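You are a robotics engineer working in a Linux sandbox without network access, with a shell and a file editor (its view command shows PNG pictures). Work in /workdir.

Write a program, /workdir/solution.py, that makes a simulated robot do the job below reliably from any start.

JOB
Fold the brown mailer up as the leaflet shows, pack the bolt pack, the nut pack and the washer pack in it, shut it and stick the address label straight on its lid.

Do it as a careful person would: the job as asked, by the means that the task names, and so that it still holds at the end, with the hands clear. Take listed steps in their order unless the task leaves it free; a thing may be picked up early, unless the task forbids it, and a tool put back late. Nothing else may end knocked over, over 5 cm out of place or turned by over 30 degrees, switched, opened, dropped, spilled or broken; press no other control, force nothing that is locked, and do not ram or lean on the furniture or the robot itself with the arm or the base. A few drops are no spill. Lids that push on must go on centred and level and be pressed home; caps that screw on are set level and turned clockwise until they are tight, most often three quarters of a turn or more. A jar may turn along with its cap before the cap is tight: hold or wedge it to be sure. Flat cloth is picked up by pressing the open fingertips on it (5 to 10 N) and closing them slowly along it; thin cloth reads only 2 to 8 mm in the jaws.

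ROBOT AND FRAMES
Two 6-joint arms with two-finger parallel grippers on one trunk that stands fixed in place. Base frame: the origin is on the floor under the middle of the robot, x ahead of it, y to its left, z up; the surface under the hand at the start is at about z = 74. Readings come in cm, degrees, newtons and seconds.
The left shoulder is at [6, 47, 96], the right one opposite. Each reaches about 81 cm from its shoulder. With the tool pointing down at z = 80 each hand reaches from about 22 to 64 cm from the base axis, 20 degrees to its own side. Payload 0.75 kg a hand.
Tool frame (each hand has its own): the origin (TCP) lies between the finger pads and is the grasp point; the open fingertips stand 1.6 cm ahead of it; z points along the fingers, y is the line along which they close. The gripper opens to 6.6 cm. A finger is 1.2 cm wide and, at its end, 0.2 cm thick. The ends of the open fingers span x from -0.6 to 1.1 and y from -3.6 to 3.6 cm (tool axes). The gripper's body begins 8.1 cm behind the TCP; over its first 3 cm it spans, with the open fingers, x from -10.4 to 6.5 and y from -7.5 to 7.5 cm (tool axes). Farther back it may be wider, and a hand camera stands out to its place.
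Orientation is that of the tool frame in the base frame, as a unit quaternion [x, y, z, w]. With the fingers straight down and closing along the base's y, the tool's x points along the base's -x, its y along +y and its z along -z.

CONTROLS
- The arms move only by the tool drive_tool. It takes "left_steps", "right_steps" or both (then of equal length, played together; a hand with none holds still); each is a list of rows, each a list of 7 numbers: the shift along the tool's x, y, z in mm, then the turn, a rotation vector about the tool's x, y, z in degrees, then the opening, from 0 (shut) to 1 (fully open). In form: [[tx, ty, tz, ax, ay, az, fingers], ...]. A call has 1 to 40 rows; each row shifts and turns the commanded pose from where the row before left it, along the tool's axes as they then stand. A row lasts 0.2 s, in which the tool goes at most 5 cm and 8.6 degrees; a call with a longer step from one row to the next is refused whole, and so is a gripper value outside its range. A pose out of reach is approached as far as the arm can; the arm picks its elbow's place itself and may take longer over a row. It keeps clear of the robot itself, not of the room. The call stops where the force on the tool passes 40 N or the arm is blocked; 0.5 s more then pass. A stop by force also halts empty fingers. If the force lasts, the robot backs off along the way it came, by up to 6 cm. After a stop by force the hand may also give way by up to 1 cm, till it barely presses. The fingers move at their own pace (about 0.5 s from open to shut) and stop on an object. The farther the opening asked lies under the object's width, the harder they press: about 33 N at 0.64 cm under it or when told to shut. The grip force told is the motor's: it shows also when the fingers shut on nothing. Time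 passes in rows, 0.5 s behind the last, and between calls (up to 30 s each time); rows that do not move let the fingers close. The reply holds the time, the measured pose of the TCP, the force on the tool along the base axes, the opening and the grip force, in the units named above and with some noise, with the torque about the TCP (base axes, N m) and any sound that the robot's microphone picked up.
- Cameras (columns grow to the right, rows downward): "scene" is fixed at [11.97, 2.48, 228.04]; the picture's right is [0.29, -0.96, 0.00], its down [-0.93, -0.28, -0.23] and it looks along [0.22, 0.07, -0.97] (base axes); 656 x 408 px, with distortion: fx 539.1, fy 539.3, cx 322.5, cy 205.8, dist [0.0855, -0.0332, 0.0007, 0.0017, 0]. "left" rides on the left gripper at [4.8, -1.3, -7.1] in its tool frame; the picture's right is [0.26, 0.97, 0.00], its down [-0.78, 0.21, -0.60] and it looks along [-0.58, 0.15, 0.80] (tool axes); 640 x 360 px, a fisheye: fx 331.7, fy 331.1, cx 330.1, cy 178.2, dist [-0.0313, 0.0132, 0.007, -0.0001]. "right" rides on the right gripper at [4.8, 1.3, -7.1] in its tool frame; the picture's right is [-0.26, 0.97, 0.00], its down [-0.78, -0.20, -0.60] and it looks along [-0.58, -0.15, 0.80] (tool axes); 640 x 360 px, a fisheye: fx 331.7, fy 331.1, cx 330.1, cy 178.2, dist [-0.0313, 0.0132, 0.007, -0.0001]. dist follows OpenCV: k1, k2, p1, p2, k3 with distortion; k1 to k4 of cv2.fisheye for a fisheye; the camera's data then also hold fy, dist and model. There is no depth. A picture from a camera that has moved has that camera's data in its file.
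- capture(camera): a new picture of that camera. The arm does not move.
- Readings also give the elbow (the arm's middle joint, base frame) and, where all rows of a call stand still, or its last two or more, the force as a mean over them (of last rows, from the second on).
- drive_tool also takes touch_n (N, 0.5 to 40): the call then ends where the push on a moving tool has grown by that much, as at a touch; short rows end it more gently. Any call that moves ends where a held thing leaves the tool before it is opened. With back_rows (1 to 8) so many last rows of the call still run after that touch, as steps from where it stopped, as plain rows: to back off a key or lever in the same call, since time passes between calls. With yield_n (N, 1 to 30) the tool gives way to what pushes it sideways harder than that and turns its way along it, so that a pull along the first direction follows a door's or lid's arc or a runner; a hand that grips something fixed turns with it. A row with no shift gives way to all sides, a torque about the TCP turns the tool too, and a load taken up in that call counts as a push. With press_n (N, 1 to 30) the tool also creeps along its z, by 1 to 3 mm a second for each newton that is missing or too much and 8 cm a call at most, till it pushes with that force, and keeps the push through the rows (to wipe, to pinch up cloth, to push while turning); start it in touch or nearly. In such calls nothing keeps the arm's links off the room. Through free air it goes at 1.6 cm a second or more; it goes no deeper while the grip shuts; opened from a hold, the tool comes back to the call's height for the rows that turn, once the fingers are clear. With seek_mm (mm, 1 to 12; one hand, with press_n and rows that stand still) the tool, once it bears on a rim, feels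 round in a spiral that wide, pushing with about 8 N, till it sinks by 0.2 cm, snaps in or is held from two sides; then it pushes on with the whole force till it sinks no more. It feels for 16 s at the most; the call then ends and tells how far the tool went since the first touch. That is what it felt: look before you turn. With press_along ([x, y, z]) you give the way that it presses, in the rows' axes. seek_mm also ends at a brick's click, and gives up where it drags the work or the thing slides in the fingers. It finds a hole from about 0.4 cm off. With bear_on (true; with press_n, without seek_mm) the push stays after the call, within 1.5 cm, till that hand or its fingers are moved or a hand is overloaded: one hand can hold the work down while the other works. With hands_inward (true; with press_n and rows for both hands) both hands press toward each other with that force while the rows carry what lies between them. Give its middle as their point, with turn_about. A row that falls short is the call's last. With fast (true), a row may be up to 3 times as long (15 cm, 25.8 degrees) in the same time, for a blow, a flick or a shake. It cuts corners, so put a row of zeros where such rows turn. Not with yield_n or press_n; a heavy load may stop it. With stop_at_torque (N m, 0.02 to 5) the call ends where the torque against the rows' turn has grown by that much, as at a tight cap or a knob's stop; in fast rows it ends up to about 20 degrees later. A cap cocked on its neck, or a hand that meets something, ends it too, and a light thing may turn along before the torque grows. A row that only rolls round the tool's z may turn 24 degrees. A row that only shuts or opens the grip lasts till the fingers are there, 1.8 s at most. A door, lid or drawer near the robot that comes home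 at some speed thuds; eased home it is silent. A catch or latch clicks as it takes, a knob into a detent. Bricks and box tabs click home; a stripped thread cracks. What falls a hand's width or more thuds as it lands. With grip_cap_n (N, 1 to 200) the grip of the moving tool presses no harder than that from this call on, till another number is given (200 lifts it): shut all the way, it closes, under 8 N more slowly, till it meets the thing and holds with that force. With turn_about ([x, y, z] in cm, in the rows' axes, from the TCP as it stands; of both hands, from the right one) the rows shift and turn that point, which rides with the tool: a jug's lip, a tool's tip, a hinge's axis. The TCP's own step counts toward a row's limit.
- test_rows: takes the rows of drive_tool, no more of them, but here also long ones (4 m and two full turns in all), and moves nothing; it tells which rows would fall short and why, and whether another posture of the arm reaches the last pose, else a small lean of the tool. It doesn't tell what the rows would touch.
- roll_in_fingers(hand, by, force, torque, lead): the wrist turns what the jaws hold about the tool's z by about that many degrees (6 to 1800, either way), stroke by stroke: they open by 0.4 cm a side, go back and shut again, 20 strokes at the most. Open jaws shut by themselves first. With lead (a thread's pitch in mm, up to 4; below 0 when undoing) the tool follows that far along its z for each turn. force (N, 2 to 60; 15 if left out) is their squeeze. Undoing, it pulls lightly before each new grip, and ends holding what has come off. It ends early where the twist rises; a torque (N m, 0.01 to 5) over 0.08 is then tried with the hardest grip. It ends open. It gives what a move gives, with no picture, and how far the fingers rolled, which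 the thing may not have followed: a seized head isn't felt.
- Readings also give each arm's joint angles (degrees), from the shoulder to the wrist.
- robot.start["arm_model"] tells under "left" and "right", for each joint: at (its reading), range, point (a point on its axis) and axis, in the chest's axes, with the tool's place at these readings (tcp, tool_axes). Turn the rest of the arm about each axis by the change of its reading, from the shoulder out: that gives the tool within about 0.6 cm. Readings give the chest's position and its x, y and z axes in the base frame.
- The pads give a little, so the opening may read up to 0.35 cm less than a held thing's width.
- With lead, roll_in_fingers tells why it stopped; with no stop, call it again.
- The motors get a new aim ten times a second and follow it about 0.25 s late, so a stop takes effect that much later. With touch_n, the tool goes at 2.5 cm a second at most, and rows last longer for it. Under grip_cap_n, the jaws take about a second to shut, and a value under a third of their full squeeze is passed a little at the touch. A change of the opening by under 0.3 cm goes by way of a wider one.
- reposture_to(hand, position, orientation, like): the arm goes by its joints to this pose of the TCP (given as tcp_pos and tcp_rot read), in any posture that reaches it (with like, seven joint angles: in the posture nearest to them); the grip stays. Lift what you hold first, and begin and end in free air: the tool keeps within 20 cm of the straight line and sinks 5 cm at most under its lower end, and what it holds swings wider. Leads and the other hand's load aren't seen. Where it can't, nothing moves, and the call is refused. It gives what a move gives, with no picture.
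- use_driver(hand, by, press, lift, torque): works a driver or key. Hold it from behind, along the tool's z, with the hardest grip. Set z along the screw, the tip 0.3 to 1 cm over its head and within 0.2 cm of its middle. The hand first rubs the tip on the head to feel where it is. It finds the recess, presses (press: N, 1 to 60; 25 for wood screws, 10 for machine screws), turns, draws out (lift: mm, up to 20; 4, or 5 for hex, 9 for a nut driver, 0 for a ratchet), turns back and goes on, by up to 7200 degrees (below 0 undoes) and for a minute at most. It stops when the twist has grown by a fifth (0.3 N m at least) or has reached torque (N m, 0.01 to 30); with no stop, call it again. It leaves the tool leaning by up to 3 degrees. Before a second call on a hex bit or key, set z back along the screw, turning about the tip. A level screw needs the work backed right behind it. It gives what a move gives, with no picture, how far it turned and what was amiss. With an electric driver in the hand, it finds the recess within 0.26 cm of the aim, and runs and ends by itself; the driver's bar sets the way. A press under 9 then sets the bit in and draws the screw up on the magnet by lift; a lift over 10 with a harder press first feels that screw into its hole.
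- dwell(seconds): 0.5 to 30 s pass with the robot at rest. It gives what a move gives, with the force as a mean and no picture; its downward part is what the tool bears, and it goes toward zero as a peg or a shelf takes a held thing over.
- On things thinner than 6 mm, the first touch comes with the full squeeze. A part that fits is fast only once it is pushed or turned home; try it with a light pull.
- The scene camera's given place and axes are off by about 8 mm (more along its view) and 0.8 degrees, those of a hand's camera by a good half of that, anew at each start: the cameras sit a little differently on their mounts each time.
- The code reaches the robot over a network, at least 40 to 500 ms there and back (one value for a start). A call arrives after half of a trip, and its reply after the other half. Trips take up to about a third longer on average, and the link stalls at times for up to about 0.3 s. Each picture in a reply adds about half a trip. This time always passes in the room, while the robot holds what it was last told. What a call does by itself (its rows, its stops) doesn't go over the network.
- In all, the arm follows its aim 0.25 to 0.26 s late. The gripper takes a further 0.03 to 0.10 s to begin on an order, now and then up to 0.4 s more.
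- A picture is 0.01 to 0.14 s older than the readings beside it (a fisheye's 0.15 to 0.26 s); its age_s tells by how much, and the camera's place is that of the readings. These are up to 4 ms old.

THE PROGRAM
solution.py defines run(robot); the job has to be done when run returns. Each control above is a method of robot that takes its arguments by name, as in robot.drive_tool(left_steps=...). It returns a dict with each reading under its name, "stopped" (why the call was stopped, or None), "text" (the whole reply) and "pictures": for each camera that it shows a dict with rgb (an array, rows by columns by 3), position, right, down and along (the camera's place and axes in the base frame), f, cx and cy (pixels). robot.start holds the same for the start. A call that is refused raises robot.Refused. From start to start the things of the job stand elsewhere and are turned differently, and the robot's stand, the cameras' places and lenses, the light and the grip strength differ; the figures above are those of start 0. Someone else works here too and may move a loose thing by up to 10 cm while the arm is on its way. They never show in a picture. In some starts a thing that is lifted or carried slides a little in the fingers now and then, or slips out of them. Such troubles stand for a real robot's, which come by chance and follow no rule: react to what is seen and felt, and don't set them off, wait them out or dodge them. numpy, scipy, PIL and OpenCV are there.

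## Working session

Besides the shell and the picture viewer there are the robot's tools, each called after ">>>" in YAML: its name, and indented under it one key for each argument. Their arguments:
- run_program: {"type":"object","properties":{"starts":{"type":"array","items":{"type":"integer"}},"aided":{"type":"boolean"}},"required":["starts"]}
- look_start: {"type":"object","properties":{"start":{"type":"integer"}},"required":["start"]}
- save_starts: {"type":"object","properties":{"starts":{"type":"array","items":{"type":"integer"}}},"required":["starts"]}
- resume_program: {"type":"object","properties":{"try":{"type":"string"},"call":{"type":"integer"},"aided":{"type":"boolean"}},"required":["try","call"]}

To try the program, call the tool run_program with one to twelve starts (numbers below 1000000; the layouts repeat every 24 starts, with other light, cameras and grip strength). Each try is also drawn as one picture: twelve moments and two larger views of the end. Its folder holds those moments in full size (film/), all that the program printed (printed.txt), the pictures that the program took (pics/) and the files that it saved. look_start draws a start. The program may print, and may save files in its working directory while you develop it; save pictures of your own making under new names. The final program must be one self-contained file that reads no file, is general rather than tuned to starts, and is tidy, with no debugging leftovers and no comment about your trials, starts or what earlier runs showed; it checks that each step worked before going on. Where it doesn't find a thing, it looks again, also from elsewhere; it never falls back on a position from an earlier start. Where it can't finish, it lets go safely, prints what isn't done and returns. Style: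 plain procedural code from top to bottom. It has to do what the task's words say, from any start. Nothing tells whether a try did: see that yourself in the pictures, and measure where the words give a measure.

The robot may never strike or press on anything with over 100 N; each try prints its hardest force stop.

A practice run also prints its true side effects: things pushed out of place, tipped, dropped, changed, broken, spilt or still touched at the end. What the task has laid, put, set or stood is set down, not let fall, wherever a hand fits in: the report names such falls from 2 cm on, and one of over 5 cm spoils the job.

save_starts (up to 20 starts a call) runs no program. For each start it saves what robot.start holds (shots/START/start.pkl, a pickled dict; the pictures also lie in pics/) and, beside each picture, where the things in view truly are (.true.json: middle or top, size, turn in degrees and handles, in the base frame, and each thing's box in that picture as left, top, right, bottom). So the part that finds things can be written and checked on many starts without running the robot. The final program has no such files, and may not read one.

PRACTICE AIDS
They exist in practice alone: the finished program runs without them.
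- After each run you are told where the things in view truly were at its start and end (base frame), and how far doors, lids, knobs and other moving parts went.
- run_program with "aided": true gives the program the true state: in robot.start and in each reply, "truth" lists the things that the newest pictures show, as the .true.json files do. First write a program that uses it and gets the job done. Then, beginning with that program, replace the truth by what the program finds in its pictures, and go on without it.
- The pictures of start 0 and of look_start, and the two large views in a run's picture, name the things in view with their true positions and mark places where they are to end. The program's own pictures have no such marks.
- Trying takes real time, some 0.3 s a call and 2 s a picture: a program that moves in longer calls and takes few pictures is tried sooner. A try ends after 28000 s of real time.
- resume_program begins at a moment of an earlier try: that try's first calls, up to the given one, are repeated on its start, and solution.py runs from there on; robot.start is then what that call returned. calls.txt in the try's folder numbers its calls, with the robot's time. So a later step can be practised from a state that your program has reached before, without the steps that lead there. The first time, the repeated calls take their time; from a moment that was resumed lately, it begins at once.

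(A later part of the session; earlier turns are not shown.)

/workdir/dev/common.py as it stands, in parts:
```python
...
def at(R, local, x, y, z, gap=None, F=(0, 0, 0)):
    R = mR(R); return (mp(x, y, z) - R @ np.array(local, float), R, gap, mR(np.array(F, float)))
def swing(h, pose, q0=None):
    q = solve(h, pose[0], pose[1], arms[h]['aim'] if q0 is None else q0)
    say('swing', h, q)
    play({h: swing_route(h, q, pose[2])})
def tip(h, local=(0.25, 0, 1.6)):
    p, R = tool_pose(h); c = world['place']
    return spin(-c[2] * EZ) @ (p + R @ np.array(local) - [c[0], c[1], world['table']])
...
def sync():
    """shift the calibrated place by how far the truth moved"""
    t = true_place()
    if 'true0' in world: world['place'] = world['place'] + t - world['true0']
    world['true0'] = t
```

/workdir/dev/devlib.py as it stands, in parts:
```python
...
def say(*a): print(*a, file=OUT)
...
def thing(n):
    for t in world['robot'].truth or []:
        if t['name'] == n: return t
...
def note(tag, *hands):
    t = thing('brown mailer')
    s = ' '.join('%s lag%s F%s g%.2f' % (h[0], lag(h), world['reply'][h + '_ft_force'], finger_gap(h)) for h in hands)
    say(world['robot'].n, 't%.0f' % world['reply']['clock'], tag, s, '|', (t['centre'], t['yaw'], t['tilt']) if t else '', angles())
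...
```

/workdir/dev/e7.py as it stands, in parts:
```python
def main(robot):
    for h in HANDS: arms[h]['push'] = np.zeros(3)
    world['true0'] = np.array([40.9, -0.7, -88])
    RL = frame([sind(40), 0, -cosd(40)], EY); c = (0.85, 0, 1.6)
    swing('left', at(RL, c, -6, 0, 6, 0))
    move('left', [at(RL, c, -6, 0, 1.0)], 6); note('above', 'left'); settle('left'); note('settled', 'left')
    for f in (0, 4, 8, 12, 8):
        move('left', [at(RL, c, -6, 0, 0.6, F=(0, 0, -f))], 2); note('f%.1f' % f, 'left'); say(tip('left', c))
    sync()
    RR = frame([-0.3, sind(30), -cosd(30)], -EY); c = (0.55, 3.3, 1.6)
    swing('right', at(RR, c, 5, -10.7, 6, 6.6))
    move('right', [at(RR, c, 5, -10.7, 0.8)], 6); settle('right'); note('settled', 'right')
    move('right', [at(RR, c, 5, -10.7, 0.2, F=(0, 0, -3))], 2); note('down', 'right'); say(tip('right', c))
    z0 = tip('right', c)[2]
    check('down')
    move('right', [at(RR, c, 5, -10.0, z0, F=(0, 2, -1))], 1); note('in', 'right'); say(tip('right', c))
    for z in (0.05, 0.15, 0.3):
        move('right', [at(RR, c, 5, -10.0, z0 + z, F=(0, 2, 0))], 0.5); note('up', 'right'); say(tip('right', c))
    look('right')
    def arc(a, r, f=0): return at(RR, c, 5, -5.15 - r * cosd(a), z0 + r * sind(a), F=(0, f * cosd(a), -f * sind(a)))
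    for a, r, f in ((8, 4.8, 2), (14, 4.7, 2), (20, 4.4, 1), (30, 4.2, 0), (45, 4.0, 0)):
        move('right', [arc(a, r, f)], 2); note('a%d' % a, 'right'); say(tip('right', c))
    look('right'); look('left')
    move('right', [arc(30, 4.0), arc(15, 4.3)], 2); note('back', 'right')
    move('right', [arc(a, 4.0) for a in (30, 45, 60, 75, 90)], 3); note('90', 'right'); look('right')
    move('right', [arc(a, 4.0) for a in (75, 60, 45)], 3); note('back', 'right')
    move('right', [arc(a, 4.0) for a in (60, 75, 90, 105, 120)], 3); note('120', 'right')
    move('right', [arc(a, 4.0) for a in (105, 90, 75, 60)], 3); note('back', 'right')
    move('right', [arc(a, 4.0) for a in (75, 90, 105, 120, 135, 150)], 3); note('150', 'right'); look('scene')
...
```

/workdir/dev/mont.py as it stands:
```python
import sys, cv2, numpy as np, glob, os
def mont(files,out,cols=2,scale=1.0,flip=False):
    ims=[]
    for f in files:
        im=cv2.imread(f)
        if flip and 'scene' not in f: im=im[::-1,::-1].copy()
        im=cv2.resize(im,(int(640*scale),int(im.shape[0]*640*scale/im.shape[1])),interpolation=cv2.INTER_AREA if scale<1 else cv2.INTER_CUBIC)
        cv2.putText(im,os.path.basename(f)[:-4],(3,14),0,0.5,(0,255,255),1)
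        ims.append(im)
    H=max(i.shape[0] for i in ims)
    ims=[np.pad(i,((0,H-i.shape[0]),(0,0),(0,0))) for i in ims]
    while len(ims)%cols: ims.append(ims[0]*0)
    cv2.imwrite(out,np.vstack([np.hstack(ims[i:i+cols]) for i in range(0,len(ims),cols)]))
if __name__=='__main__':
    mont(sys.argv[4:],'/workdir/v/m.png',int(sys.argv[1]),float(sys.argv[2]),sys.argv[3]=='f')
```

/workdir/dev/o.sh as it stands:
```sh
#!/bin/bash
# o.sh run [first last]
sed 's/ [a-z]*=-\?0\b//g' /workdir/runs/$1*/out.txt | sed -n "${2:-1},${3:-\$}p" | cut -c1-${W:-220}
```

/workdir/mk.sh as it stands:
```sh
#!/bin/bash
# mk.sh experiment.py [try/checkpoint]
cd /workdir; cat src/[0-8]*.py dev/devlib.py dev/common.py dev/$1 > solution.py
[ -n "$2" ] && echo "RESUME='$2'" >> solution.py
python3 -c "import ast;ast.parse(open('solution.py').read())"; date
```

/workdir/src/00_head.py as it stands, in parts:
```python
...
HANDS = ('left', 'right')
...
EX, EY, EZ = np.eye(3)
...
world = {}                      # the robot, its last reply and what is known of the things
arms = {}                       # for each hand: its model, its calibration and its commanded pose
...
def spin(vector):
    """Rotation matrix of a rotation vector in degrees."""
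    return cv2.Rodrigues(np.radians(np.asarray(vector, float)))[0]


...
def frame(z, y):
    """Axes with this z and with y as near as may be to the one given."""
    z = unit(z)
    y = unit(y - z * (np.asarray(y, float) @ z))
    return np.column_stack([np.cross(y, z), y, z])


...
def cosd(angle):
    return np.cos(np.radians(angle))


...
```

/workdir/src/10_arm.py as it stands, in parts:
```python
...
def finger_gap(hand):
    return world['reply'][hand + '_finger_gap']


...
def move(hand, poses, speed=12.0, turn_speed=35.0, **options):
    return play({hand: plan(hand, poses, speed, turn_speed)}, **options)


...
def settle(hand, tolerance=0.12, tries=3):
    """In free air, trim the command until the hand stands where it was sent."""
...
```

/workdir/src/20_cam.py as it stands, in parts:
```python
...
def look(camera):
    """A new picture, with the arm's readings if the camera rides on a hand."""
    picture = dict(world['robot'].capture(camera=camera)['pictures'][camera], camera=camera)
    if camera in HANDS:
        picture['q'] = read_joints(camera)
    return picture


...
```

View /workdir/v/m.png

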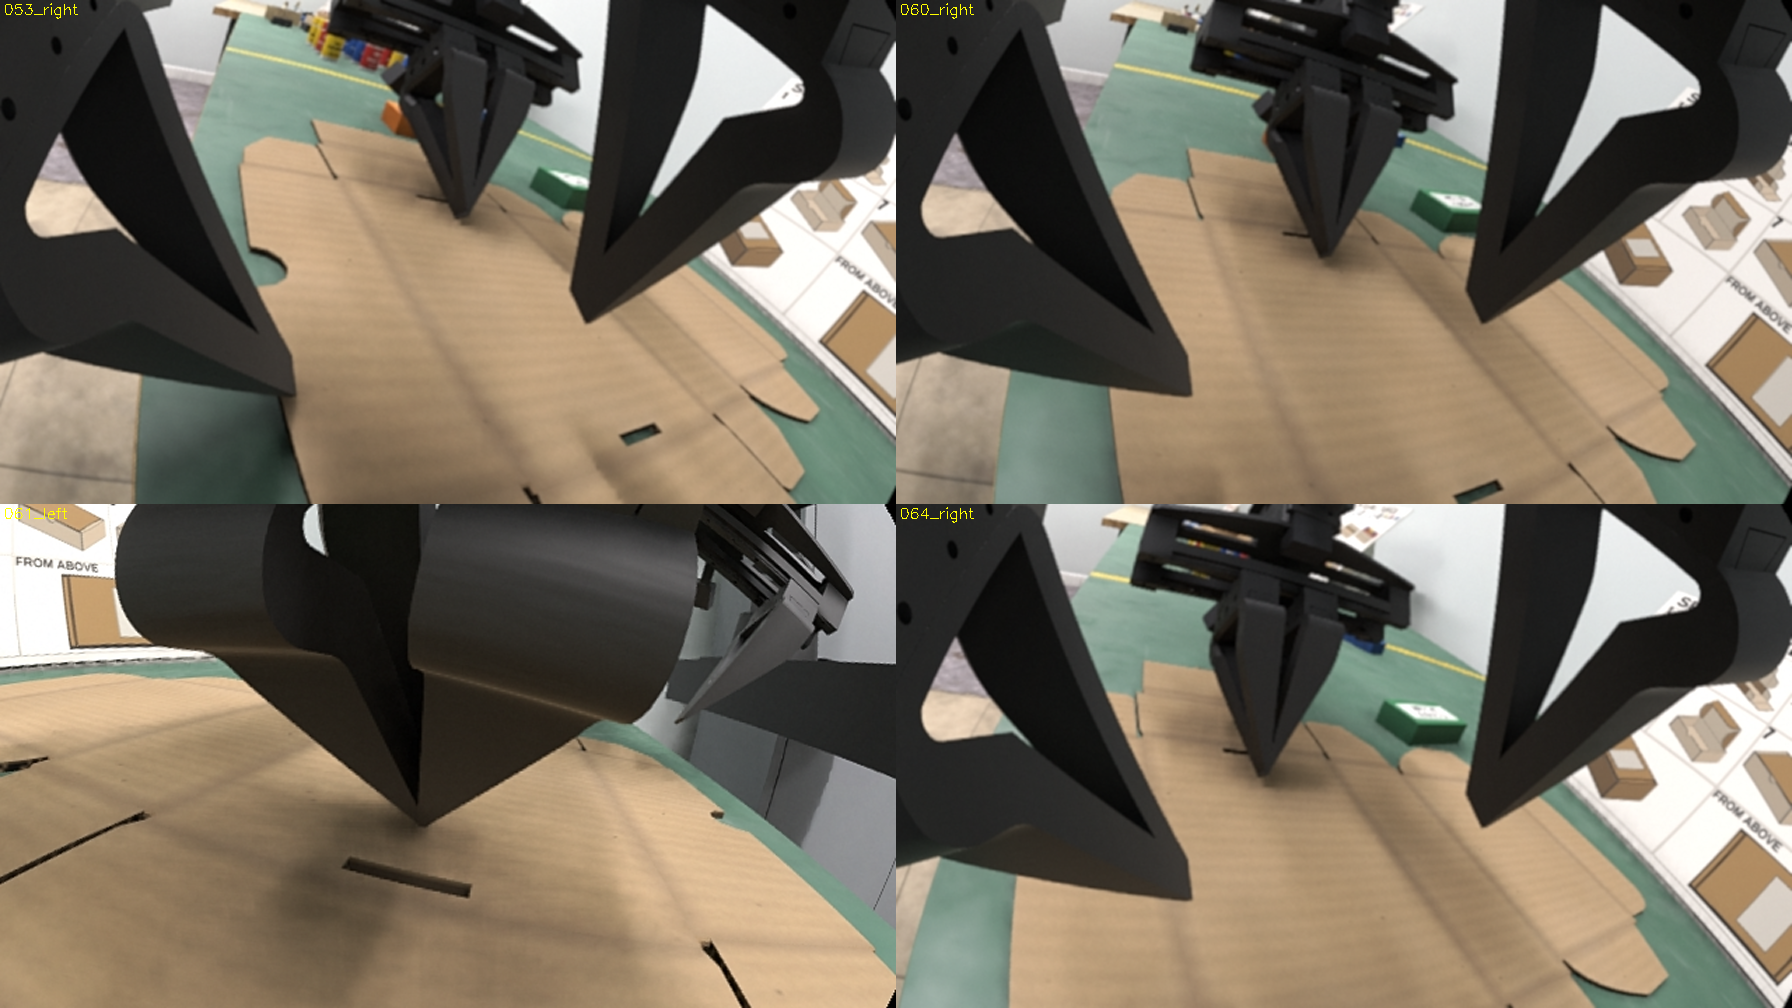

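```bash
cd /workdir; python3 - <<'E'
s=open('dev/e7.py').read()
s=s.replace("swing('left', at(RL, c, -6, 0, 6, 0))","swing('left', at(RL, c, -6, 0, 6, 6.6))")
s=s.replace("for f in (0, 4, 8, 12, 8):","for f in (0, 15):")
s=s.replace("F=(0, 2, -1)","F=(0, 4, -1)").replace("F=(0, 2, 0)","F=(0, 4, 0)").replace("(0.05, 0.15, 0.3)","(0.0, 0.05, 0.1, 0.15, 0.22, 0.3)").replace("(8, 4.8, 2), (14, 4.7, 2)","(8, 4.8, 4), (14, 4.7, 3)")
open('dev/e7.py','w').write(s)
E
./mk.sh e7.py 008_start20/cal
```

```text
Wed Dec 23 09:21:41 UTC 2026
```

>>> resume_program:
  try: "008_start20"
  call: 25
  aided: true

```text
start 20: the program ran to its end; ended at 98 s after 37 calls; force stops 0; side effects: sp box is still touched; picture: runs/010_start20/film.png
truly, at the start (base frame, cm): brown mailer middle [40.9, -0.7, 74.1], turned -88.0 degrees; bolt pack middle [57.6, 14.9, 75.0], turned 19.0 degrees; brown mailer inside top [41.3, -0.7, 74.3], turned -88.0 degrees; nut pack middle [45.2, 23.0, 74.9], turned 88.0 degrees; washer pack middle [64.6, 41.4, 74.9], turned 117.0 degrees; address label middle [50.4, -29.4, 81.5], turned -93.0 degrees; brown mailer right front ear middle [33.7, -11.4, 74.1], turned to -0.0 degrees (shut 90.0, open 0.0); brown mailer front wall middle [33.3, -0.9, 74.1], turned to 0.0 degrees (shut 90.0, open 0.0); brown mailer left front ear middle [33.1, 9.5, 74.1], turned to -0.0 degrees (shut 90.0, open 0.0); brown mailer right outer wall middle [41.2, -11.8, 74.1], turned to -0.0 degrees (shut 90.0, open 0.0); brown mailer left inner wall middle [40.4, 16.0, 74.1], turned to 0.0 degrees (shut 90.0, open 0.0); brown mailer left wall top middle [40.5, 13.2, 74.1], turned to -0.0 degrees (shut 90.0, open 0.0); brown mailer right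 wall top middle [41.3, -14.6, 74.1], turned to -0.0 degrees (shut 90.0, open 0.0); brown mailer left outer wall middle [40.6, 10.4, 74.1], turned to -0.0 degrees (shut 90.0, open 0.0); brown mailer right inner wall middle [41.3, -17.4, 74.1], turned to 0.0 degrees (shut 90.0, open 0.0); brown mailer right back ear middle [48.7, -11.0, 74.1], turned to 0.0 degrees (shut 90.0, open 0.0)
truly, at the end (base frame, cm): brown mailer middle [41.2, -0.8, 74.1], turned -87.0 degrees; bolt pack middle [57.6, 14.9, 75.0], turned 19.0 degrees; brown mailer inside top [41.6, -0.7, 74.3], turned -87.0 degrees; nut pack middle [45.2, 23.0, 74.9], turned 88.0 degrees; washer pack middle [64.6, 41.4, 74.9], turned 117.0 degrees; address label middle [50.4, -29.4, 81.5], turned -93.0 degrees; brown mailer left outer wall middle [40.6, 10.3, 74.1], turned to 0.0 degrees (shut 90.0, open 0.0); brown mailer left wall top middle [40.5, 13.2, 74.2], turned to -0.0 degrees (shut 90.0, open 0.0); brown mailer right front ear middle [34.2, -11.6, 74.2], turned to 0.0 degrees (shut 90.0, open 0.0); brown mailer left back ear middle [48.1, 10.1, 74.2], turned to 0.0 degrees (shut 90.0, open 0.0); brown mailer front wall middle [33.6, -1.1, 74.1], turned to 0.0 degrees (shut 90.0, open 0.0); brown mailer left front ear middle [33.1, 9.3, 74.2], turned to 0.0 degrees (shut 90.0, open 0.0); brown mailer back wall middle [48.8, -0.4, 74.2], turned to 0.0 degrees (shut 90.0, open 0.0); brown mailer right outer wall middle [41.7, -11.8, 74.2], turned to 0.3 degrees (shut 90.0, open 0.0); brown mailer left inner wall middle [40.3, 15.9, 74.2], turned to -0.0 degrees (shut 90.0, open 0.0); brown mailer right wall top middle [41.9, -14.7, 74.2], turned to -0.0 degrees (shut 90.0, open 0.0)
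truly, parts that move: brown mailer right front ear turns from 90 (shut) to 0 (open) degrees: -0 at the start, -0 to -0 on the way, 0 at the end; brown mailer front wall turns from 90 (shut) to 0 (open) degrees: 0 at the start, 0 to 0.1 on the way, 0 at the end; brown mailer left front ear turns from 90 (shut) to 0 (open) degrees: -0 at the start, -0 to -0 on the way, 0 at the end; brown mailer right outer wall turns from 90 (shut) to 0 (open) degrees: -0 at the start, -0 to 0.4 on the way, 0.3 at the end; brown mailer left inner wall turns from 90 (shut) to 0 (open) degrees: 0 at the start, 0 to 0 on the way, -0 at the end; brown mailer left wall top turns from 90 (shut) to 0 (open) degrees: -0 at the start, -0 to -0 on the way, -0 at the end; brown mailer right wall top turns from 90 (shut) to 0 (open) degrees: -0 at the start, -0 to -0 on the way, -0 at the end; brown mailer left outer wall turns from 90 (shut) to 0 (open) degrees: -0 at the start, -0 to -0 on the way, 0 at the end
```

```bash
cd /workdir; dev/o.sh 010
```

```text
swing left [ 39.1   36.15  94.72  57.85  35.3  -94.49]
27 t47 above l lag[-0.11  0.11  0.08] F[-5.8, 4.2, 5.2] g6.59 | ([40.9, -0.7, 74.1], -88.0, 0)
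28 t48 settled l lag[ 0.06 -0.07 -0.01] F[-5.6, 4.5, 4.4] g6.59 | ([40.9, -0.7, 74.1], -88.0, 0)
29 t49 f0.0 l lag[ 0.1  -0.11  0.01] F[-5.3, 4.4, 4.8] g6.59 | ([40.9, -0.7, 74.1], -88.0, 0)
[-5.89  0.11  0.61]
30 t50 f15.0 l lag[ 0.18 -0.18 -0.03] F[0.3, 1.0, 19.5] g6.59 | ([40.9, -0.8, 74.1], -88.0, 0)
[-5.82  0.19  0.57]
swing right [ 63.03  24.21 111.14 -49.74  22.04  19.74]
35 t58 settled r lag[ 0.15 -0.22  0.03] F[0.5, -0.5, -5.5] g6.59 | ([40.9, -0.8, 74.1], -88.0, 0)
36 t59 down r lag[ 0.06 -0.1   0.03] F[-2.9, -5.7, 8.2] g6.56 | ([40.9, -0.8, 74.1], -88.0, 0)
[  5.07 -10.66   0.25]
CHECK down call 36 t 58.8
37 t60 in r lag[ 0.06 -0.17 -0.01] F[-9.0, -5.7, 5.2] g6.59 | ([41.0, -0.8, 74.1], -88.0, 0)
[ 5.18 -9.96  0.25]
38 t61 up r lag[ 0.1  -0.15  0.01] F[-9.4, -7.3, 3.5] g6.59 | ([41.0, -0.8, 74.1], -88.0, 0)
[ 5.15 -9.93  0.28]
39 t62 up r lag[ 0.17 -0.2  -0.02] F[-5.0, -1.2, -2.6] g6.59 | ([41.1, -0.8, 74.1], -87.0, 0)
[ 5.2  -9.85  0.29]
40 t62 up r lag[ 0.24 -0.18  0.01] F[-2.0, 4.3, -5.6] g6.59 | ([41.2, -0.7, 74.1], -87.0, 0)
[ 5.17 -9.77  0.36]
41 t63 up r lag[ 0.25 -0.24 -0.04] F[-4.8, 1.6, -6.4] g6.59 | ([41.2, -0.7, 74.1], -87.0, 0)
[ 5.23 -9.76  0.36]
42 t64 up r lag[ 1.24 -0.85  0.19] F[1.3, 1.7, -5.2] g6.59 | ([41.2, -0.7, 74.1], -87.0, 0)
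[ 5.81 -8.75  0.65]
43 t65 up r lag[ 1.38 -0.81  0.22] F[3.5, 5.4, -4.5] g6.59 | ([41.2, -0.7, 74.1], -87.0, 0)
[ 5.78 -8.6   0.75]
45 t66 a8 r lag[ 1.24 -0.78  0.19] F[1.6, 2.0, -6.6] g6.59 | ([41.2, -0.7, 74.1], -87.0, 0)
[ 5.74 -8.65  1.1 ]
46 t67 a14 r lag[ 0.95 -0.81 -0.09] F[0.0, 0.1, -6.0] g6.59 | ([41.2, -0.7, 74.1], -87.0, 0)
[ 5.81 -8.77  1.3 ]
47 t68 a20 r lag[ 0.49 -0.66 -0.14] F[0.9, -1.7, -6.1] g6.59 | ([41.2, -0.7, 74.1], -87.0, 0)
[ 5.67 -8.82  1.62]
48 t69 a30 r lag[ 0.05 -0.28 -0.15] F[1.8, -0.1, -5.4] g6.59 | ([41.2, -0.7, 74.1], -87.0, 0)
[ 5.29 -8.75  2.21]
49 t70 a45 r lag[-0.15 -0.13 -0.13] F[-0.8, -0.1, -5.8] g6.59 | ([41.2, -0.7, 74.1], -87.0, 0)
[ 5.15 -8.15  2.95]
52 t72 back r lag[ 0.15 -0.21  0.05] F[0.6, 1.1, 3.7] g6.59 | ([41.2, -0.7, 74.1], -87.0, 0)
53 t74 90 r lag[-0.2  -0.    0.01] F[-4.9, -6.7, 2.6] g6.59 | ([41.2, -0.7, 74.1], -87.0, 0)
55 t76 back r lag[ 0.   -0.21  0.06] F[0.7, 0.7, 2.6] g6.59 | ([41.2, -0.7, 74.1], -87.0, 0)
56 t79 120 r lag[-0.14 -0.13  0.04] F[-5.7, -5.6, 3.3] g6.59 | ([41.2, -0.8, 74.1], -87.0, 0)
57 t81 back r lag[ 0.09 -0.23 -0.  ] F[6.1, 7.5, -4.1] g6.59 | ([41.2, -0.8, 74.1], -87.0, 0)
58 t84 150 r lag[-0.09 -0.23 -0.04] F[-4.8, -6.8, 4.1] g6.59 | ([41.2, -0.8, 74.1], -87.0, 0)
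60 t87 back r lag[ 0.11 -0.21  0.07] F[4.7, 6.1, -3.7] g6.59 | ([41.2, -0.8, 74.1], -87.0, 0)
61 t98 dwell  | ([41.2, -0.8, 74.1], -87.0, 0)
```

```bash
cd /workdir; cat > dev/e8.py <<'E'
def main(robot):
    for h in HANDS: arms[h]['push'] = np.zeros(3)
    world['true0'] = np.array([40.9, -0.7, -88])
    h = 'right'
    def R(lean): return spin(-lean * EX) @ frame([-0.45, 0, -0.9], -EY)
    g = 6.2
    def P(lean, Y, z, gap, cg, f=0): return at(R(lean), (0.85, -cg / 2, 1.6), 4.5, Y, z, gap, F=(0, 0, -f))
    swing(h, P(-3, -4.7, 6, g, g))
    move(h, [P(-3, -4.7, 1.1, g, g)], 6); settle(h); note('settled', h)
    move(h, [P(-3, -4.7, 0.55, g, g, 12)], 2); note('down', h); say(tip(h, (0.85, -g / 2, 1.6)), tip(h, (0.85, g / 2, 1.6)))
    look(h)
    move(h, [P(-3, -4.7, 0.55, 5.4, 5.4, 12)], 0.4, grip_cap_n=8); note('closed', h)
    move(h, [P(-3, -4.7, 0.55, 4.6, 5.4, 12)], 0.4); note('closed', h); look(h)
    for lean in (0, 3, 6, 10, 15, 20, 30, 40):
        move(h, [P(lean, -4.7, 0.55, 4.6, 5.4, 12)], 2, 15); note('lean%d' % lean, h); say(world['reply'][h + '_gripper_force'], world['reply'][h + '_moment'])
    look(h)
    move(h, [P(40, -4.7, 0.55, 6.6, 6.6, 12)], 2, 15); note('open', h); look(h)
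    world['reply'] = robot.dwell(seconds=5); note('dwell'); look('scene')
E
./mk.sh e8.py 008_start20/cal
```

```text
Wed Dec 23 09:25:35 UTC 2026
```

>>> resume_program:
  try: "008_start20"
  call: 25
  aided: true

```text
start 20: the program ran to its end; ended at 72 s after 21 calls; force stops 0; side effects: sp box is still touched; picture: runs/011_start20/film.png
truly, at the start (base frame, cm): brown mailer middle [40.9, -0.7, 74.1], turned -88.0 degrees; bolt pack middle [57.6, 14.9, 75.0], turned 19.0 degrees; brown mailer inside top [41.3, -0.7, 74.3], turned -88.0 degrees; nut pack middle [45.2, 23.0, 74.9], turned 88.0 degrees; washer pack middle [64.6, 41.4, 74.9], turned 117.0 degrees; address label middle [50.4, -29.4, 81.5], turned -93.0 degrees; brown mailer right front ear middle [33.7, -11.4, 74.1], turned to -0.0 degrees (shut 90.0, open 0.0); brown mailer front wall middle [33.3, -0.9, 74.1], turned to 0.0 degrees (shut 90.0, open 0.0); brown mailer left front ear middle [33.1, 9.5, 74.1], turned to -0.0 degrees (shut 90.0, open 0.0); brown mailer right outer wall middle [41.2, -11.8, 74.1], turned to -0.0 degrees (shut 90.0, open 0.0); brown mailer left inner wall middle [40.4, 16.0, 74.1], turned to 0.0 degrees (shut 90.0, open 0.0); brown mailer left wall top middle [40.5, 13.2, 74.1], turned to -0.0 degrees (shut 90.0, open 0.0); brown mailer right wall top middle [41.3, -14.6, 74.1], turned to -0.0 degrees (shut 90.0, open 0.0); brown mailer left outer wall middle [40.6, 10.4, 74.1], turned to -0.0 degrees (shut 90.0, open 0.0); brown mailer right inner wall middle [41.3, -17.4, 74.1], turned to 0.0 degrees (shut 90.0, open 0.0); brown mailer right back ear middle [48.7, -11.0, 74.1], turned to 0.0 degrees (shut 90.0, open 0.0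)
truly, at the end (base frame, cm): brown mailer middle [40.7, -0.5, 74.1], turned -89.0 degrees; bolt pack middle [57.6, 14.9, 75.0], turned 19.0 degrees; brown mailer inside top [41.1, -0.5, 74.3], turned -89.0 degrees; nut pack middle [45.2, 23.0, 74.9], turned 88.0 degrees; washer pack middle [64.6, 41.4, 74.9], turned 117.0 degrees; address label middle [50.4, -29.4, 81.5], turned -93.0 degrees; brown mailer front wall middle [33.1, -0.7, 74.2], turned to 0.1 degrees (shut 90.0, open 0.0); brown mailer right front ear middle [33.4, -11.1, 74.2], turned to 0.0 degrees (shut 90.0, open 0.0); brown mailer right outer wall middle [41.0, -11.6, 74.2], turned to 0.1 degrees (shut 90.0, open 0.0); brown mailer right wall top middle [41.0, -14.4, 74.2], turned to -0.0 degrees (shut 90.0, open 0.0); brown mailer right inner wall middle [41.1, -17.2, 74.2], turned to -0.0 degrees (shut 90.0, open 0.0); brown mailer back wall middle [48.4, -0.3, 74.2], turned to -0.0 degrees (shut 90.0, open 0.0); brown mailer right back ear middle [48.5, -10.8, 74.2], turned to 0.0 degrees (shut 90.0, open 0.0); brown mailer left front ear middle [32.9, 9.8, 74.2], turned to 0.0 degrees (shut 90.0, open 0.0); brown mailer left outer wall middle [40.4, 10.6, 74.2], turned to 0.1 degrees (shut 90.0, open 0.0); brown mailer left wall top middle [40.4, 13.4, 74.2], turned to -0.0 degrees (shut 90.0, open 0.0)
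truly, parts that move: brown mailer right front ear turns from 90 (shut) to 0 (open) degrees: -0 at the start, -0 to -0 on the way, 0 at the end; brown mailer front wall turns from 90 (shut) to 0 (open) degrees: 0 at the start, 0 to 13.2 on the way, 0.1 at the end; brown mailer left front ear turns from 90 (shut) to 0 (open) degrees: -0 at the start, -0 to -0 on the way, 0 at the end; brown mailer right outer wall turns from 90 (shut) to 0 (open) degrees: -0 at the start, -0 to 0.1 on the way, 0.1 at the end; brown mailer left inner wall turns from 90 (shut) to 0 (open) degrees: 0 at the start, 0 to 0 on the way, 0 at the end; brown mailer left wall top turns from 90 (shut) to 0 (open) degrees: -0 at the start, -0 to -0 on the way, -0 at the end; brown mailer right wall top turns from 90 (shut) to 0 (open) degrees: -0 at the start, -0 to -0 on the way, -0 at the end; brown mailer left outer wall turns from 90 (shut) to 0 (open) degrees: -0 at the start, -0 to 0.1 on the way, 0.1 at the end
```

```bash
cd /workdir; dev/o.sh 011;  python3 dev/mont.py 2 1.2 f $(ls runs/011_start20/pics/*_right.png | sort | tail -4)
```

```text
swing right [ 50.5   29.21 102.03  30.83  29.97 -65.9 ]
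28 t48 settled r lag[ 0.02 -0.07 -0.07] F[2.1, 1.1, 3.6] g6.21 | ([40.9, -0.7, 74.1], -88.0, 0)
29 t49 down r lag[-0.25 -0.33 -0.2 ] F[0.2, -4.7, 19.9] g6.21 | ([40.9, -0.7, 74.1], -88.0, 0)
[ 4.81 -4.97  0.32] [  4.85 -11.16   0.05]
31 t50 closed r lag[-0.43 -0.22 -0.23] F[-8.3, -10.2, 20.2] g5.54 | ([40.8, -0.6, 74.1], -88.0, 0)
32 t56 closed r lag[-0.26 -0.15 -0.22] F[-4.7, -6.9, 17.5] g5.18 | ([40.7, -0.5, 74.2], -88.0, 0)
34 t57 lean0 r lag[-0.25 -0.15 -0.28] F[-6.8, -8.4, 17.5] g5.16 | ([40.8, -0.5, 74.1], -88.0, 0) fw=3
6.5 [-0.11, -0.56, -0.08]
35 t58 lean3 r lag[-0.24 -0.11 -0.26] F[-7.1, -8.7, 19.1] g5.16 | ([40.8, -0.5, 74.1], -88.0, 0) fw=6
6.8 [-0.12, -0.67, -0.14]
36 t59 lean6 r lag[-0.21 -0.13 -0.27] F[-7.0, -7.4, 15.4] g5.13 | ([40.8, -0.5, 74.1], -89.0, 0) fw=9
7.7 [0.01, -0.58, -0.03]
37 t60 lean10 r lag[-0.2  -0.11 -0.27] F[-6.9, -7.5, 16.3] g5.13 | ([40.8, -0.5, 74.1], -89.0, 0) fw=13
7.1 [-0.01, -0.62, -0.17]
38 t61 lean15 r lag[-0.15 -0.1  -0.26] F[-3.4, -3.0, 15.3] g4.97 | ([40.8, -0.5, 74.1], -89.0, 0)
0.0 [-0.13, -0.51, -0.12]
39 t62 lean20 r lag[-0.04 -0.09 -0.37] F[-5.3, -5.1, 14.3] g4.48 | ([40.7, -0.5, 74.1], -89.0, 0)
0.0 [-0.04, -0.38, 0.04]
40 t64 lean30 r lag[-0.09 -0.12 -0.41] F[-5.4, -3.9, 12.3] g4.48 | ([40.7, -0.5, 74.1], -89.0, 0)
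0.0 [0.0, -0.3, 0.06]
41 t65 lean40 r lag[-0.09 -0.1  -0.47] F[-7.1, -4.7, 14.0] g4.43 | ([40.7, -0.5, 74.1], -89.0, 0)
0.1 [-0.07, -0.22, 0.0]
43 t66 open r lag[ 0.2   0.01 -0.2 ] F[8.0, 7.8, 5.4] g6.51 | ([40.7, -0.5, 74.1], -89.0, 0)
45 t72 dwell  | ([40.7, -0.5, 74.1], -89.0, 0)
```

View /workdir/v/m.png

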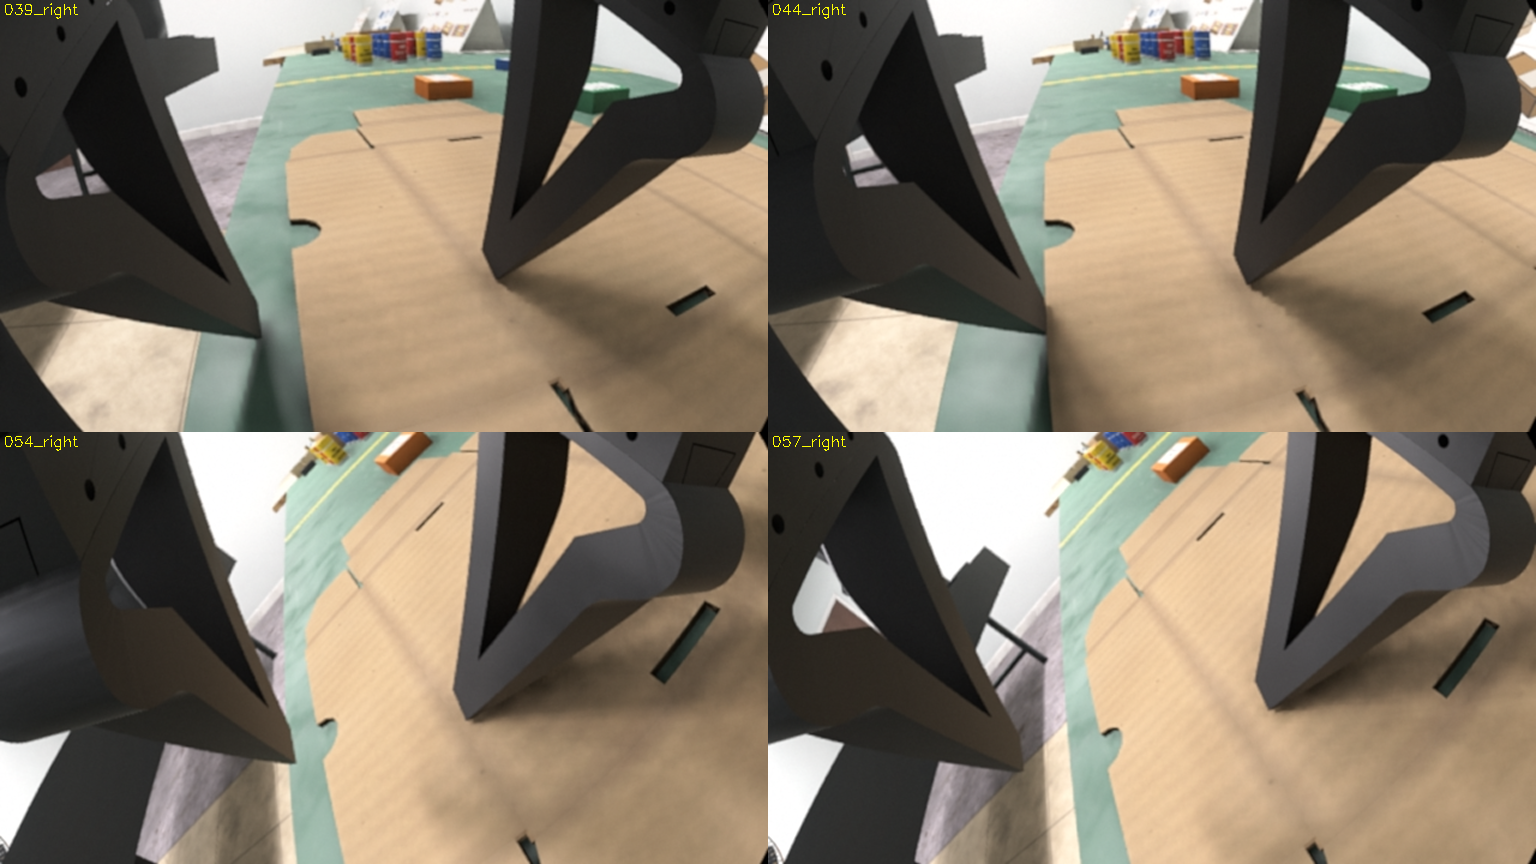

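```bash
cd /workdir; cat > dev/e8.py <<'E'
def main(robot):
    for h in HANDS: arms[h]['push'] = np.zeros(3)
    world['true0'] = np.array([40.9, -0.7, -88])
    h = 'right'
    def R(lean): return spin(-lean * EX) @ frame([-0.45, 0, -0.9], -EY)
    def P(lean, Y, z, gap, cg, f=0): return at(R(lean), (0.85, -cg / 2, 1.6), 4.5, Y, z, gap, F=(0, 0, -f))
    swing(h, P(-3, -4.7, 6, 6.2, 6.2)); look(h)
    for cap, f, Y, leans in ((8, 12, -4.3, (8, 16, 24, 32, 40)), (16, 20, -4.3, (8, 16, 24, 32, 40)), (16, 20, -3.9, (45,))):
        sync()
        g = min(6.6, Y + 10.8); cg = Y + 10.15
        move(h, [P(-3, Y, 2.1, g, g), P(-3, Y, 1.1, g, g)], 6); settle(h)
        move(h, [P(-3, Y, 0.3, g, g, f)], 2); note('down', h); say(tip(h, (0.85, -g / 2, 1.6)), tip(h, (0.85, g / 2, 1.6)))
        move(h, [P(-3, Y, 0.3, cg, cg, f), P(-3, Y, 0.3, cg - 1, cg, f), P(-3, Y, 0.3, cg - 1, cg, f)], 0.4, grip_cap_n=cap); note('closed', h)
        for lean in leans:
            move(h, [P(lean, Y, 0.3, cg - 1.5, cg, f)], 12, 41); note('lean%d' % lean, h); say(world['reply'][h + '_gripper_force'])
        look(h)
        move(h, [P(lean, Y, 0.3, 6.6, 6.6, f)], 2, 15); note('open', h)
        move(h, [P(lean, Y, 3, 6.6, 6.6), P(-3, Y, 7, 6.6, 6.6)], 6); note('off', h); look(h)
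        if thing('brown mailer front wall')['now'] > 3: break
    world['reply'] = robot.dwell(seconds=5); note('dwell')
E
./mk.sh e8.py 008_start20/cal
```

```text
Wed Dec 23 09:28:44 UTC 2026
```

>>> resume_program:
  try: "008_start20"
  call: 25
  aided: true

```text
start 20: the program ran to its end; ended at 71 s after 16 calls; force stops 0; side effects: none; picture: runs/012_start20/film.png
truly, at the start (base frame, cm): brown mailer middle [40.9, -0.7, 74.1], turned -88.0 degrees; bolt pack middle [57.6, 14.9, 75.0], turned 19.0 degrees; brown mailer inside top [41.3, -0.7, 74.3], turned -88.0 degrees; nut pack middle [45.2, 23.0, 74.9], turned 88.0 degrees; washer pack middle [64.6, 41.4, 74.9], turned 117.0 degrees; address label middle [50.4, -29.4, 81.5], turned -93.0 degrees; brown mailer right front ear middle [33.7, -11.4, 74.1], turned to -0.0 degrees (shut 90.0, open 0.0); brown mailer front wall middle [33.3, -0.9, 74.1], turned to 0.0 degrees (shut 90.0, open 0.0); brown mailer left front ear middle [33.1, 9.5, 74.1], turned to -0.0 degrees (shut 90.0, open 0.0); brown mailer right outer wall middle [41.2, -11.8, 74.1], turned to -0.0 degrees (shut 90.0, open 0.0); brown mailer left inner wall middle [40.4, 16.0, 74.1], turned to 0.0 degrees (shut 90.0, open 0.0); brown mailer left wall top middle [40.5, 13.2, 74.1], turned to -0.0 degrees (shut 90.0, open 0.0); brown mailer right wall top middle [41.3, -14.6, 74.1], turned to -0.0 degrees (shut 90.0, open 0.0); brown mailer left outer wall middle [40.6, 10.4, 74.1], turned to -0.0 degrees (shut 90.0, open 0.0); brown mailer right inner wall middle [41.3, -17.4, 74.1], turned to 0.0 degrees (shut 90.0, open 0.0); brown mailer right back ear middle [48.7, -11.0, 74.1], turned to 0.0 degrees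 (shut 90.0, open 0.0)
truly, at the end (base frame, cm): brown mailer middle [40.5, -0.4, 74.2], turned -89.0 degrees; bolt pack middle [57.6, 14.9, 75.0], turned 19.0 degrees; brown mailer inside top [40.9, -0.4, 74.3], turned -89.0 degrees; nut pack middle [45.2, 23.0, 74.9], turned 88.0 degrees; washer pack middle [64.6, 41.4, 74.9], turned 117.0 degrees; address label middle [50.4, -29.4, 81.5], turned -93.0 degrees; brown mailer front wall middle [32.9, -0.5, 74.3], turned to 4.2 degrees (shut 90.0, open 0.0); brown mailer right front ear middle [33.2, -11.0, 74.3], turned to 0.0 degrees (shut 90.0, open 0.0); brown mailer right outer wall middle [40.8, -11.5, 74.2], turned to 0.4 degrees (shut 90.0, open 0.0); brown mailer right wall top middle [40.8, -14.3, 74.2], turned to -0.0 degrees (shut 90.0, open 0.0); brown mailer right inner wall middle [40.9, -17.1, 74.2], turned to -0.0 degrees (shut 90.0, open 0.0); brown mailer left front ear middle [32.8, 9.9, 74.3], turned to 0.0 degrees (shut 90.0, open 0.0); brown mailer back wall middle [48.2, -0.2, 74.2], turned to -0.0 degrees (shut 90.0, open 0.0); brown mailer right back ear middle [48.3, -10.7, 74.2], turned to 0.2 degrees (shut 90.0, open 0.0); brown mailer left outer wall middle [40.3, 10.7, 74.2], turned to 0.2 degrees (shut 90.0, open 0.0); brown mailer left wall top middle [40.2, 13.6, 74.2], turned to -0.0 degrees (shut 90.0, open 0.0)
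truly, parts that move: brown mailer right front ear turns from 90 (shut) to 0 (open) degrees: -0 at the start, -0 to -0 on the way, 0 at the end; brown mailer front wall turns from 90 (shut) to 0 (open) degrees: 0 at the start, 0 to 20.5 on the way, 4.2 at the end; brown mailer left front ear turns from 90 (shut) to 0 (open) degrees: -0 at the start, -0 to -0 on the way, 0 at the end; brown mailer right outer wall turns from 90 (shut) to 0 (open) degrees: -0 at the start, -0 to 0.5 on the way, 0.4 at the end; brown mailer left inner wall turns from 90 (shut) to 0 (open) degrees: 0 at the start, 0 to 0 on the way, 0 at the end; brown mailer left wall top turns from 90 (shut) to 0 (open) degrees: -0 at the start, -0 to -0 on the way, -0 at the end; brown mailer right wall top turns from 90 (shut) to 0 (open) degrees: -0 at the start, -0 to -0 on the way, -0 at the end; brown mailer left outer wall turns from 90 (shut) to 0 (open) degrees: -0 at the start, -0 to 0.2 on the way, 0.2 at the end
```

```bash
cd /workdir; dev/o.sh 012
```

```text
swing right [ 50.5   29.21 102.03  30.83  29.97 -65.9 ]
30 t49 down r lag[-0.06 -0.26  0.08] F[-1.3, -4.9, 20.9] g6.53 | ([40.9, -0.7, 74.1], -88.0, 0)
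[ 4.76 -4.37  0.36] [  4.77 -10.86   0.05]
31 t56 closed r lag[-0.47 -0.07  0.02] F[-9.9, -11.1, 24.9] g5.62 | ([40.5, -0.5, 74.1], -89.0, 0)
32 t57 lean8 r lag[-0.31  0.14 -0.03] F[-7.5, -6.9, 15.6] g5.54 | ([40.7, -0.3, 74.1], -89.0, 0) fw=11
6.4
33 t59 lean16 r lag[-0.31  0.13 -0.05] F[-7.8, -6.7, 16.6] g5.48 | ([40.7, -0.3, 74.1], -89.0, 0) fw=20
6.7
34 t60 lean24 r lag[ 0.05  0.05 -0.25] F[-4.8, -2.2, 11.3] g4.24 | ([40.5, -0.4, 74.1], -89.0, 0) fw=4
0.1
35 t61 lean32 r lag[-0.02  0.05 -0.38] F[-3.9, -2.0, 12.7] g4.21 | ([40.5, -0.4, 74.1], -89.0, 0) fw=4
0.1
36 t62 lean40 r lag[-0.09  0.03 -0.46] F[-5.5, -2.4, 11.5] g4.21 | ([40.5, -0.4, 74.1], -89.0, 0) fw=4
0.1
38 t63 open r lag[0.16 0.2  0.03] F[8.0, 7.3, 6.7] g6.51 | ([40.5, -0.4, 74.1], -89.0, 0) fw=4
39 t66 off r lag[ 0.03  0.02 -0.03] F[6.9, 5.6, -3.2] g6.59 | ([40.5, -0.4, 74.2], -89.0, 0) fw=4
41 t71 dwell  | ([40.5, -0.4, 74.2], -89.0, 0) fw=4
```

```bash
cd /workdir; cat > dev/e8.py <<'E'
def main(robot):
    for h in HANDS: arms[h]['push'] = np.zeros(3)
    world['true0'] = np.array([40.9, -0.7, -88])
    h = 'right'
    def R(lean): return spin(-lean * EX) @ frame([0, 0, -1], -EY)
    def P(lean, Y, z, gap, cg, f=0): return at(R(lean), (0.25, -cg / 2, 1.6), 5.5, Y, z, gap, F=(0, 0, -f))
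    swing(h, P(-3, -4.7, 6, 6.2, 6.2)); look(h)
    Y = -4.5; g = 6.4; f = 15
    move(h, [P(-3, Y, 2.1, g, g), P(-3, Y, 1.1, g, g)], 6); settle(h)
    move(h, [P(-3, Y, 0.3, g, g, f)], 2); note('down', h); say(tip(h, (0.25, -g / 2, 1.6)), tip(h, (0.25, g / 2, 1.6)))
    for leans in ((10, 20, 30, 40), (20, 40), (15, 30, 40), (10, 20, 30)):
        th = thing('brown mailer front wall')['now']
        cg = Y + 5.15 + 5 * cosd(th)
        move(h, [P(-3, Y, 0.3, cg, cg, f), P(-3, Y, 0.3, cg - .8, cg, f)], 2.5, grip_cap_n=10); note('closed', h)
        cg = finger_gap(h)
        for lean in leans:
            move(h, [P(lean, Y, 0.3, max(0, cg - 1.2), cg, f)], 12, 41); note('lean%d' % lean, h); say(world['reply'][h + '_gripper_force'])
        look(h)
        move(h, [P(lean, Y, 0.3, 6.4, 6.4, f)], 3, 15); note('open', h)
        if thing('brown mailer front wall')['now'] > 85: break
        move(h, [P(-3, Y, 0.3, 6.4, 6.4, f)], 6); note('upright', h)
    world['reply'] = robot.dwell(seconds=10); note('dwell'); look(h)
E
./mk.sh e8.py 008_start20/cal
```

```text
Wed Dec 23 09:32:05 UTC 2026
```

>>> resume_program:
  try: "008_start20"
  call: 25
  aided: true

```text
start 20: the program ran to its end; ended at 59 s after 9 calls; force stops 0; side effects: sp box is still touched; sp box front is still touched; picture: runs/013_start20/film.png
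truly, at the start (base frame, cm): brown mailer middle [40.9, -0.7, 74.1], turned -88.0 degrees; bolt pack middle [57.6, 14.9, 75.0], turned 19.0 degrees; brown mailer inside top [41.3, -0.7, 74.3], turned -88.0 degrees; nut pack middle [45.2, 23.0, 74.9], turned 88.0 degrees; washer pack middle [64.6, 41.4, 74.9], turned 117.0 degrees; address label middle [50.4, -29.4, 81.5], turned -93.0 degrees; brown mailer right front ear middle [33.7, -11.4, 74.1], turned to -0.0 degrees (shut 90.0, open 0.0); brown mailer front wall middle [33.3, -0.9, 74.1], turned to 0.0 degrees (shut 90.0, open 0.0); brown mailer left front ear middle [33.1, 9.5, 74.1], turned to -0.0 degrees (shut 90.0, open 0.0); brown mailer right outer wall middle [41.2, -11.8, 74.1], turned to -0.0 degrees (shut 90.0, open 0.0); brown mailer left inner wall middle [40.4, 16.0, 74.1], turned to 0.0 degrees (shut 90.0, open 0.0); brown mailer left wall top middle [40.5, 13.2, 74.1], turned to -0.0 degrees (shut 90.0, open 0.0); brown mailer right wall top middle [41.3, -14.6, 74.1], turned to -0.0 degrees (shut 90.0, open 0.0); brown mailer left outer wall middle [40.6, 10.4, 74.1], turned to -0.0 degrees (shut 90.0, open 0.0); brown mailer right inner wall middle [41.3, -17.4, 74.1], turned to 0.0 degrees (shut 90.0, open 0.0); brown mailer right back ear middle [48.7, -11.0, 74.1], turned to 0.0 degrees (shut 90.0, open 0.0)
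truly, at the end (base frame, cm): brown mailer middle [41.0, -0.5, 74.2], turned -88.0 degrees; bolt pack middle [57.6, 14.9, 75.0], turned 19.0 degrees; brown mailer inside top [41.4, -0.5, 74.3], turned -88.0 degrees; nut pack middle [45.2, 23.0, 74.9], turned 88.0 degrees; washer pack middle [64.6, 41.4, 74.9], turned 117.0 degrees; address label middle [50.4, -29.4, 81.5], turned -93.0 degrees; brown mailer right front ear middle [34.1, -11.1, 75.2], turned to 0.0 degrees (shut 90.0, open 0.0); brown mailer front wall middle [33.7, -0.7, 75.3], turned to 26.8 degrees (shut 90.0, open 0.0); brown mailer right outer wall middle [41.4, -11.6, 74.2], turned to 0.1 degrees (shut 90.0, open 0.0); brown mailer right wall top middle [41.4, -14.4, 74.2], turned to -0.0 degrees (shut 90.0, open 0.0); brown mailer right inner wall middle [41.5, -17.1, 74.2], turned to -0.0 degrees (shut 90.0, open 0.0); brown mailer right back ear middle [48.9, -10.7, 74.2], turned to 0.0 degrees (shut 90.0, open 0.0); brown mailer back wall middle [48.7, -0.2, 74.2], turned to 0.0 degrees (shut 90.0, open 0.0); brown mailer left front ear middle [33.5, 9.8, 75.2], turned to -0.0 degrees (shut 90.0, open 0.0); brown mailer left outer wall middle [40.7, 10.6, 74.2], turned to 0.3 degrees (shut 90.0, open 0.0); brown mailer left wall top middle [40.6, 13.5, 74.2], turned to -0.0 degrees (shut 90.0, open 0.0)
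truly, parts that move: brown mailer right front ear turns from 90 (shut) to 0 (open) degrees: -0 at the start, -0 to -0 on the way, 0 at the end; brown mailer front wall turns from 90 (shut) to 0 (open) degrees: 0 at the start, 0 to 32.5 on the way, 26.8 at the end; brown mailer left front ear turns from 90 (shut) to 0 (open) degrees: -0 at the start, -0 to -0 on the way, -0 at the end; brown mailer right outer wall turns from 90 (shut) to 0 (open) degrees: -0 at the start, -0 to 0.1 on the way, 0.1 at the end; brown mailer left inner wall turns from 90 (shut) to 0 (open) degrees: 0 at the start, 0 to 0 on the way, 0 at the end; brown mailer left wall top turns from 90 (shut) to 0 (open) degrees: -0 at the start, -0 to -0 on the way, -0 at the end; brown mailer right wall top turns from 90 (shut) to 0 (open) degrees: -0 at the start, -0 to -0 on the way, -0 at the end; brown mailer left outer wall turns from 90 (shut) to 0 (open) degrees: -0 at the start, -0 to 0.3 on the way, 0.3 at the end
({hand: plan(hand, poses, speed, turn_speed)}, **options)
                       ~~~~^^^^^^^^^^^^^^^^^^^^^^^^^^^^^^^^
  File "solution.py", line 232, in plan
    raise GiveUp('the %s hand cannot reach %s' % (hand, np.round(goal_p, 1)))
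<run_path>.GiveUp: the right hand cannot reach [36.1 -6.1 77.3]
```

```bash
cd /workdir; dev/o.sh 013
```

```text
swing right [ 56.84  36.99  82.99  -2.94  58.4  -32.96]
30 t49 down r lag[-0.11 -0.34  0.02] F[-0.8, -1.7, 24.3] g6.18 | ([40.9, -0.7, 74.1], -88.0, 0)
[ 5.87 -4.63  0.32] [  5.83 -11.02   0.  ]
31 t55 closed r lag[-0.13 -0.26  0.01] F[-5.6, -6.3, 24.1] g5.37 | ([40.9, -0.6, 74.2], -88.0, 0)
32 t56 lean10 r lag[-0.17 -0.18 -0.02] F[-7.9, -9.9, 21.3] g5.32 | ([40.9, -0.5, 74.1], -88.0, 0) fw=14
8.3
33 t57 lean20 r lag[-0.1  -0.1  -0.01] F[-10.1, -9.9, 20.3] g5.24 | ([41.0, -0.5, 74.1], -88.0, 0) fw=25
8.9
34 t59 lean30 r lag[-0.33 -0.1  -0.07] F[-3.5, -4.2, 20.6] g4.75 | ([41.0, -0.5, 74.1], -88.0, 0) fw=32
4.0
Traceback (most recent call last):
  File "solution.py", line 541, in run
    try: main(px)
         ~~~~^^^^
  File "solution.py", line 617, in main
    move(h, [P(lean, Y, 0.3, max(0, cg - 1.2), cg, f)], 12, 41); note('lean%d' % lean, h); say(world['reply'][h + '_gripper_force'])
    ~~~~^^^^^^^^^^^^^^^^^^^^^^^^^^^^^^^^^^^^^^^^^^^^^^^^^^^^^^^
  File "solution.py", line 255, in move
    return play({hand: plan(hand, poses, speed, turn_speed)}, **options)
                       ~~~~^^^^^^^^^^^^^^^^^^^^^^^^^^^^^^^^
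  File "solution.py", line 232, in plan
    raise GiveUp('the %s hand cannot reach %s' % (hand, np.round(goal_p, 1)))
<run_path>.GiveUp: the right hand cannot reach [36.1 -6.1 77.3]
```

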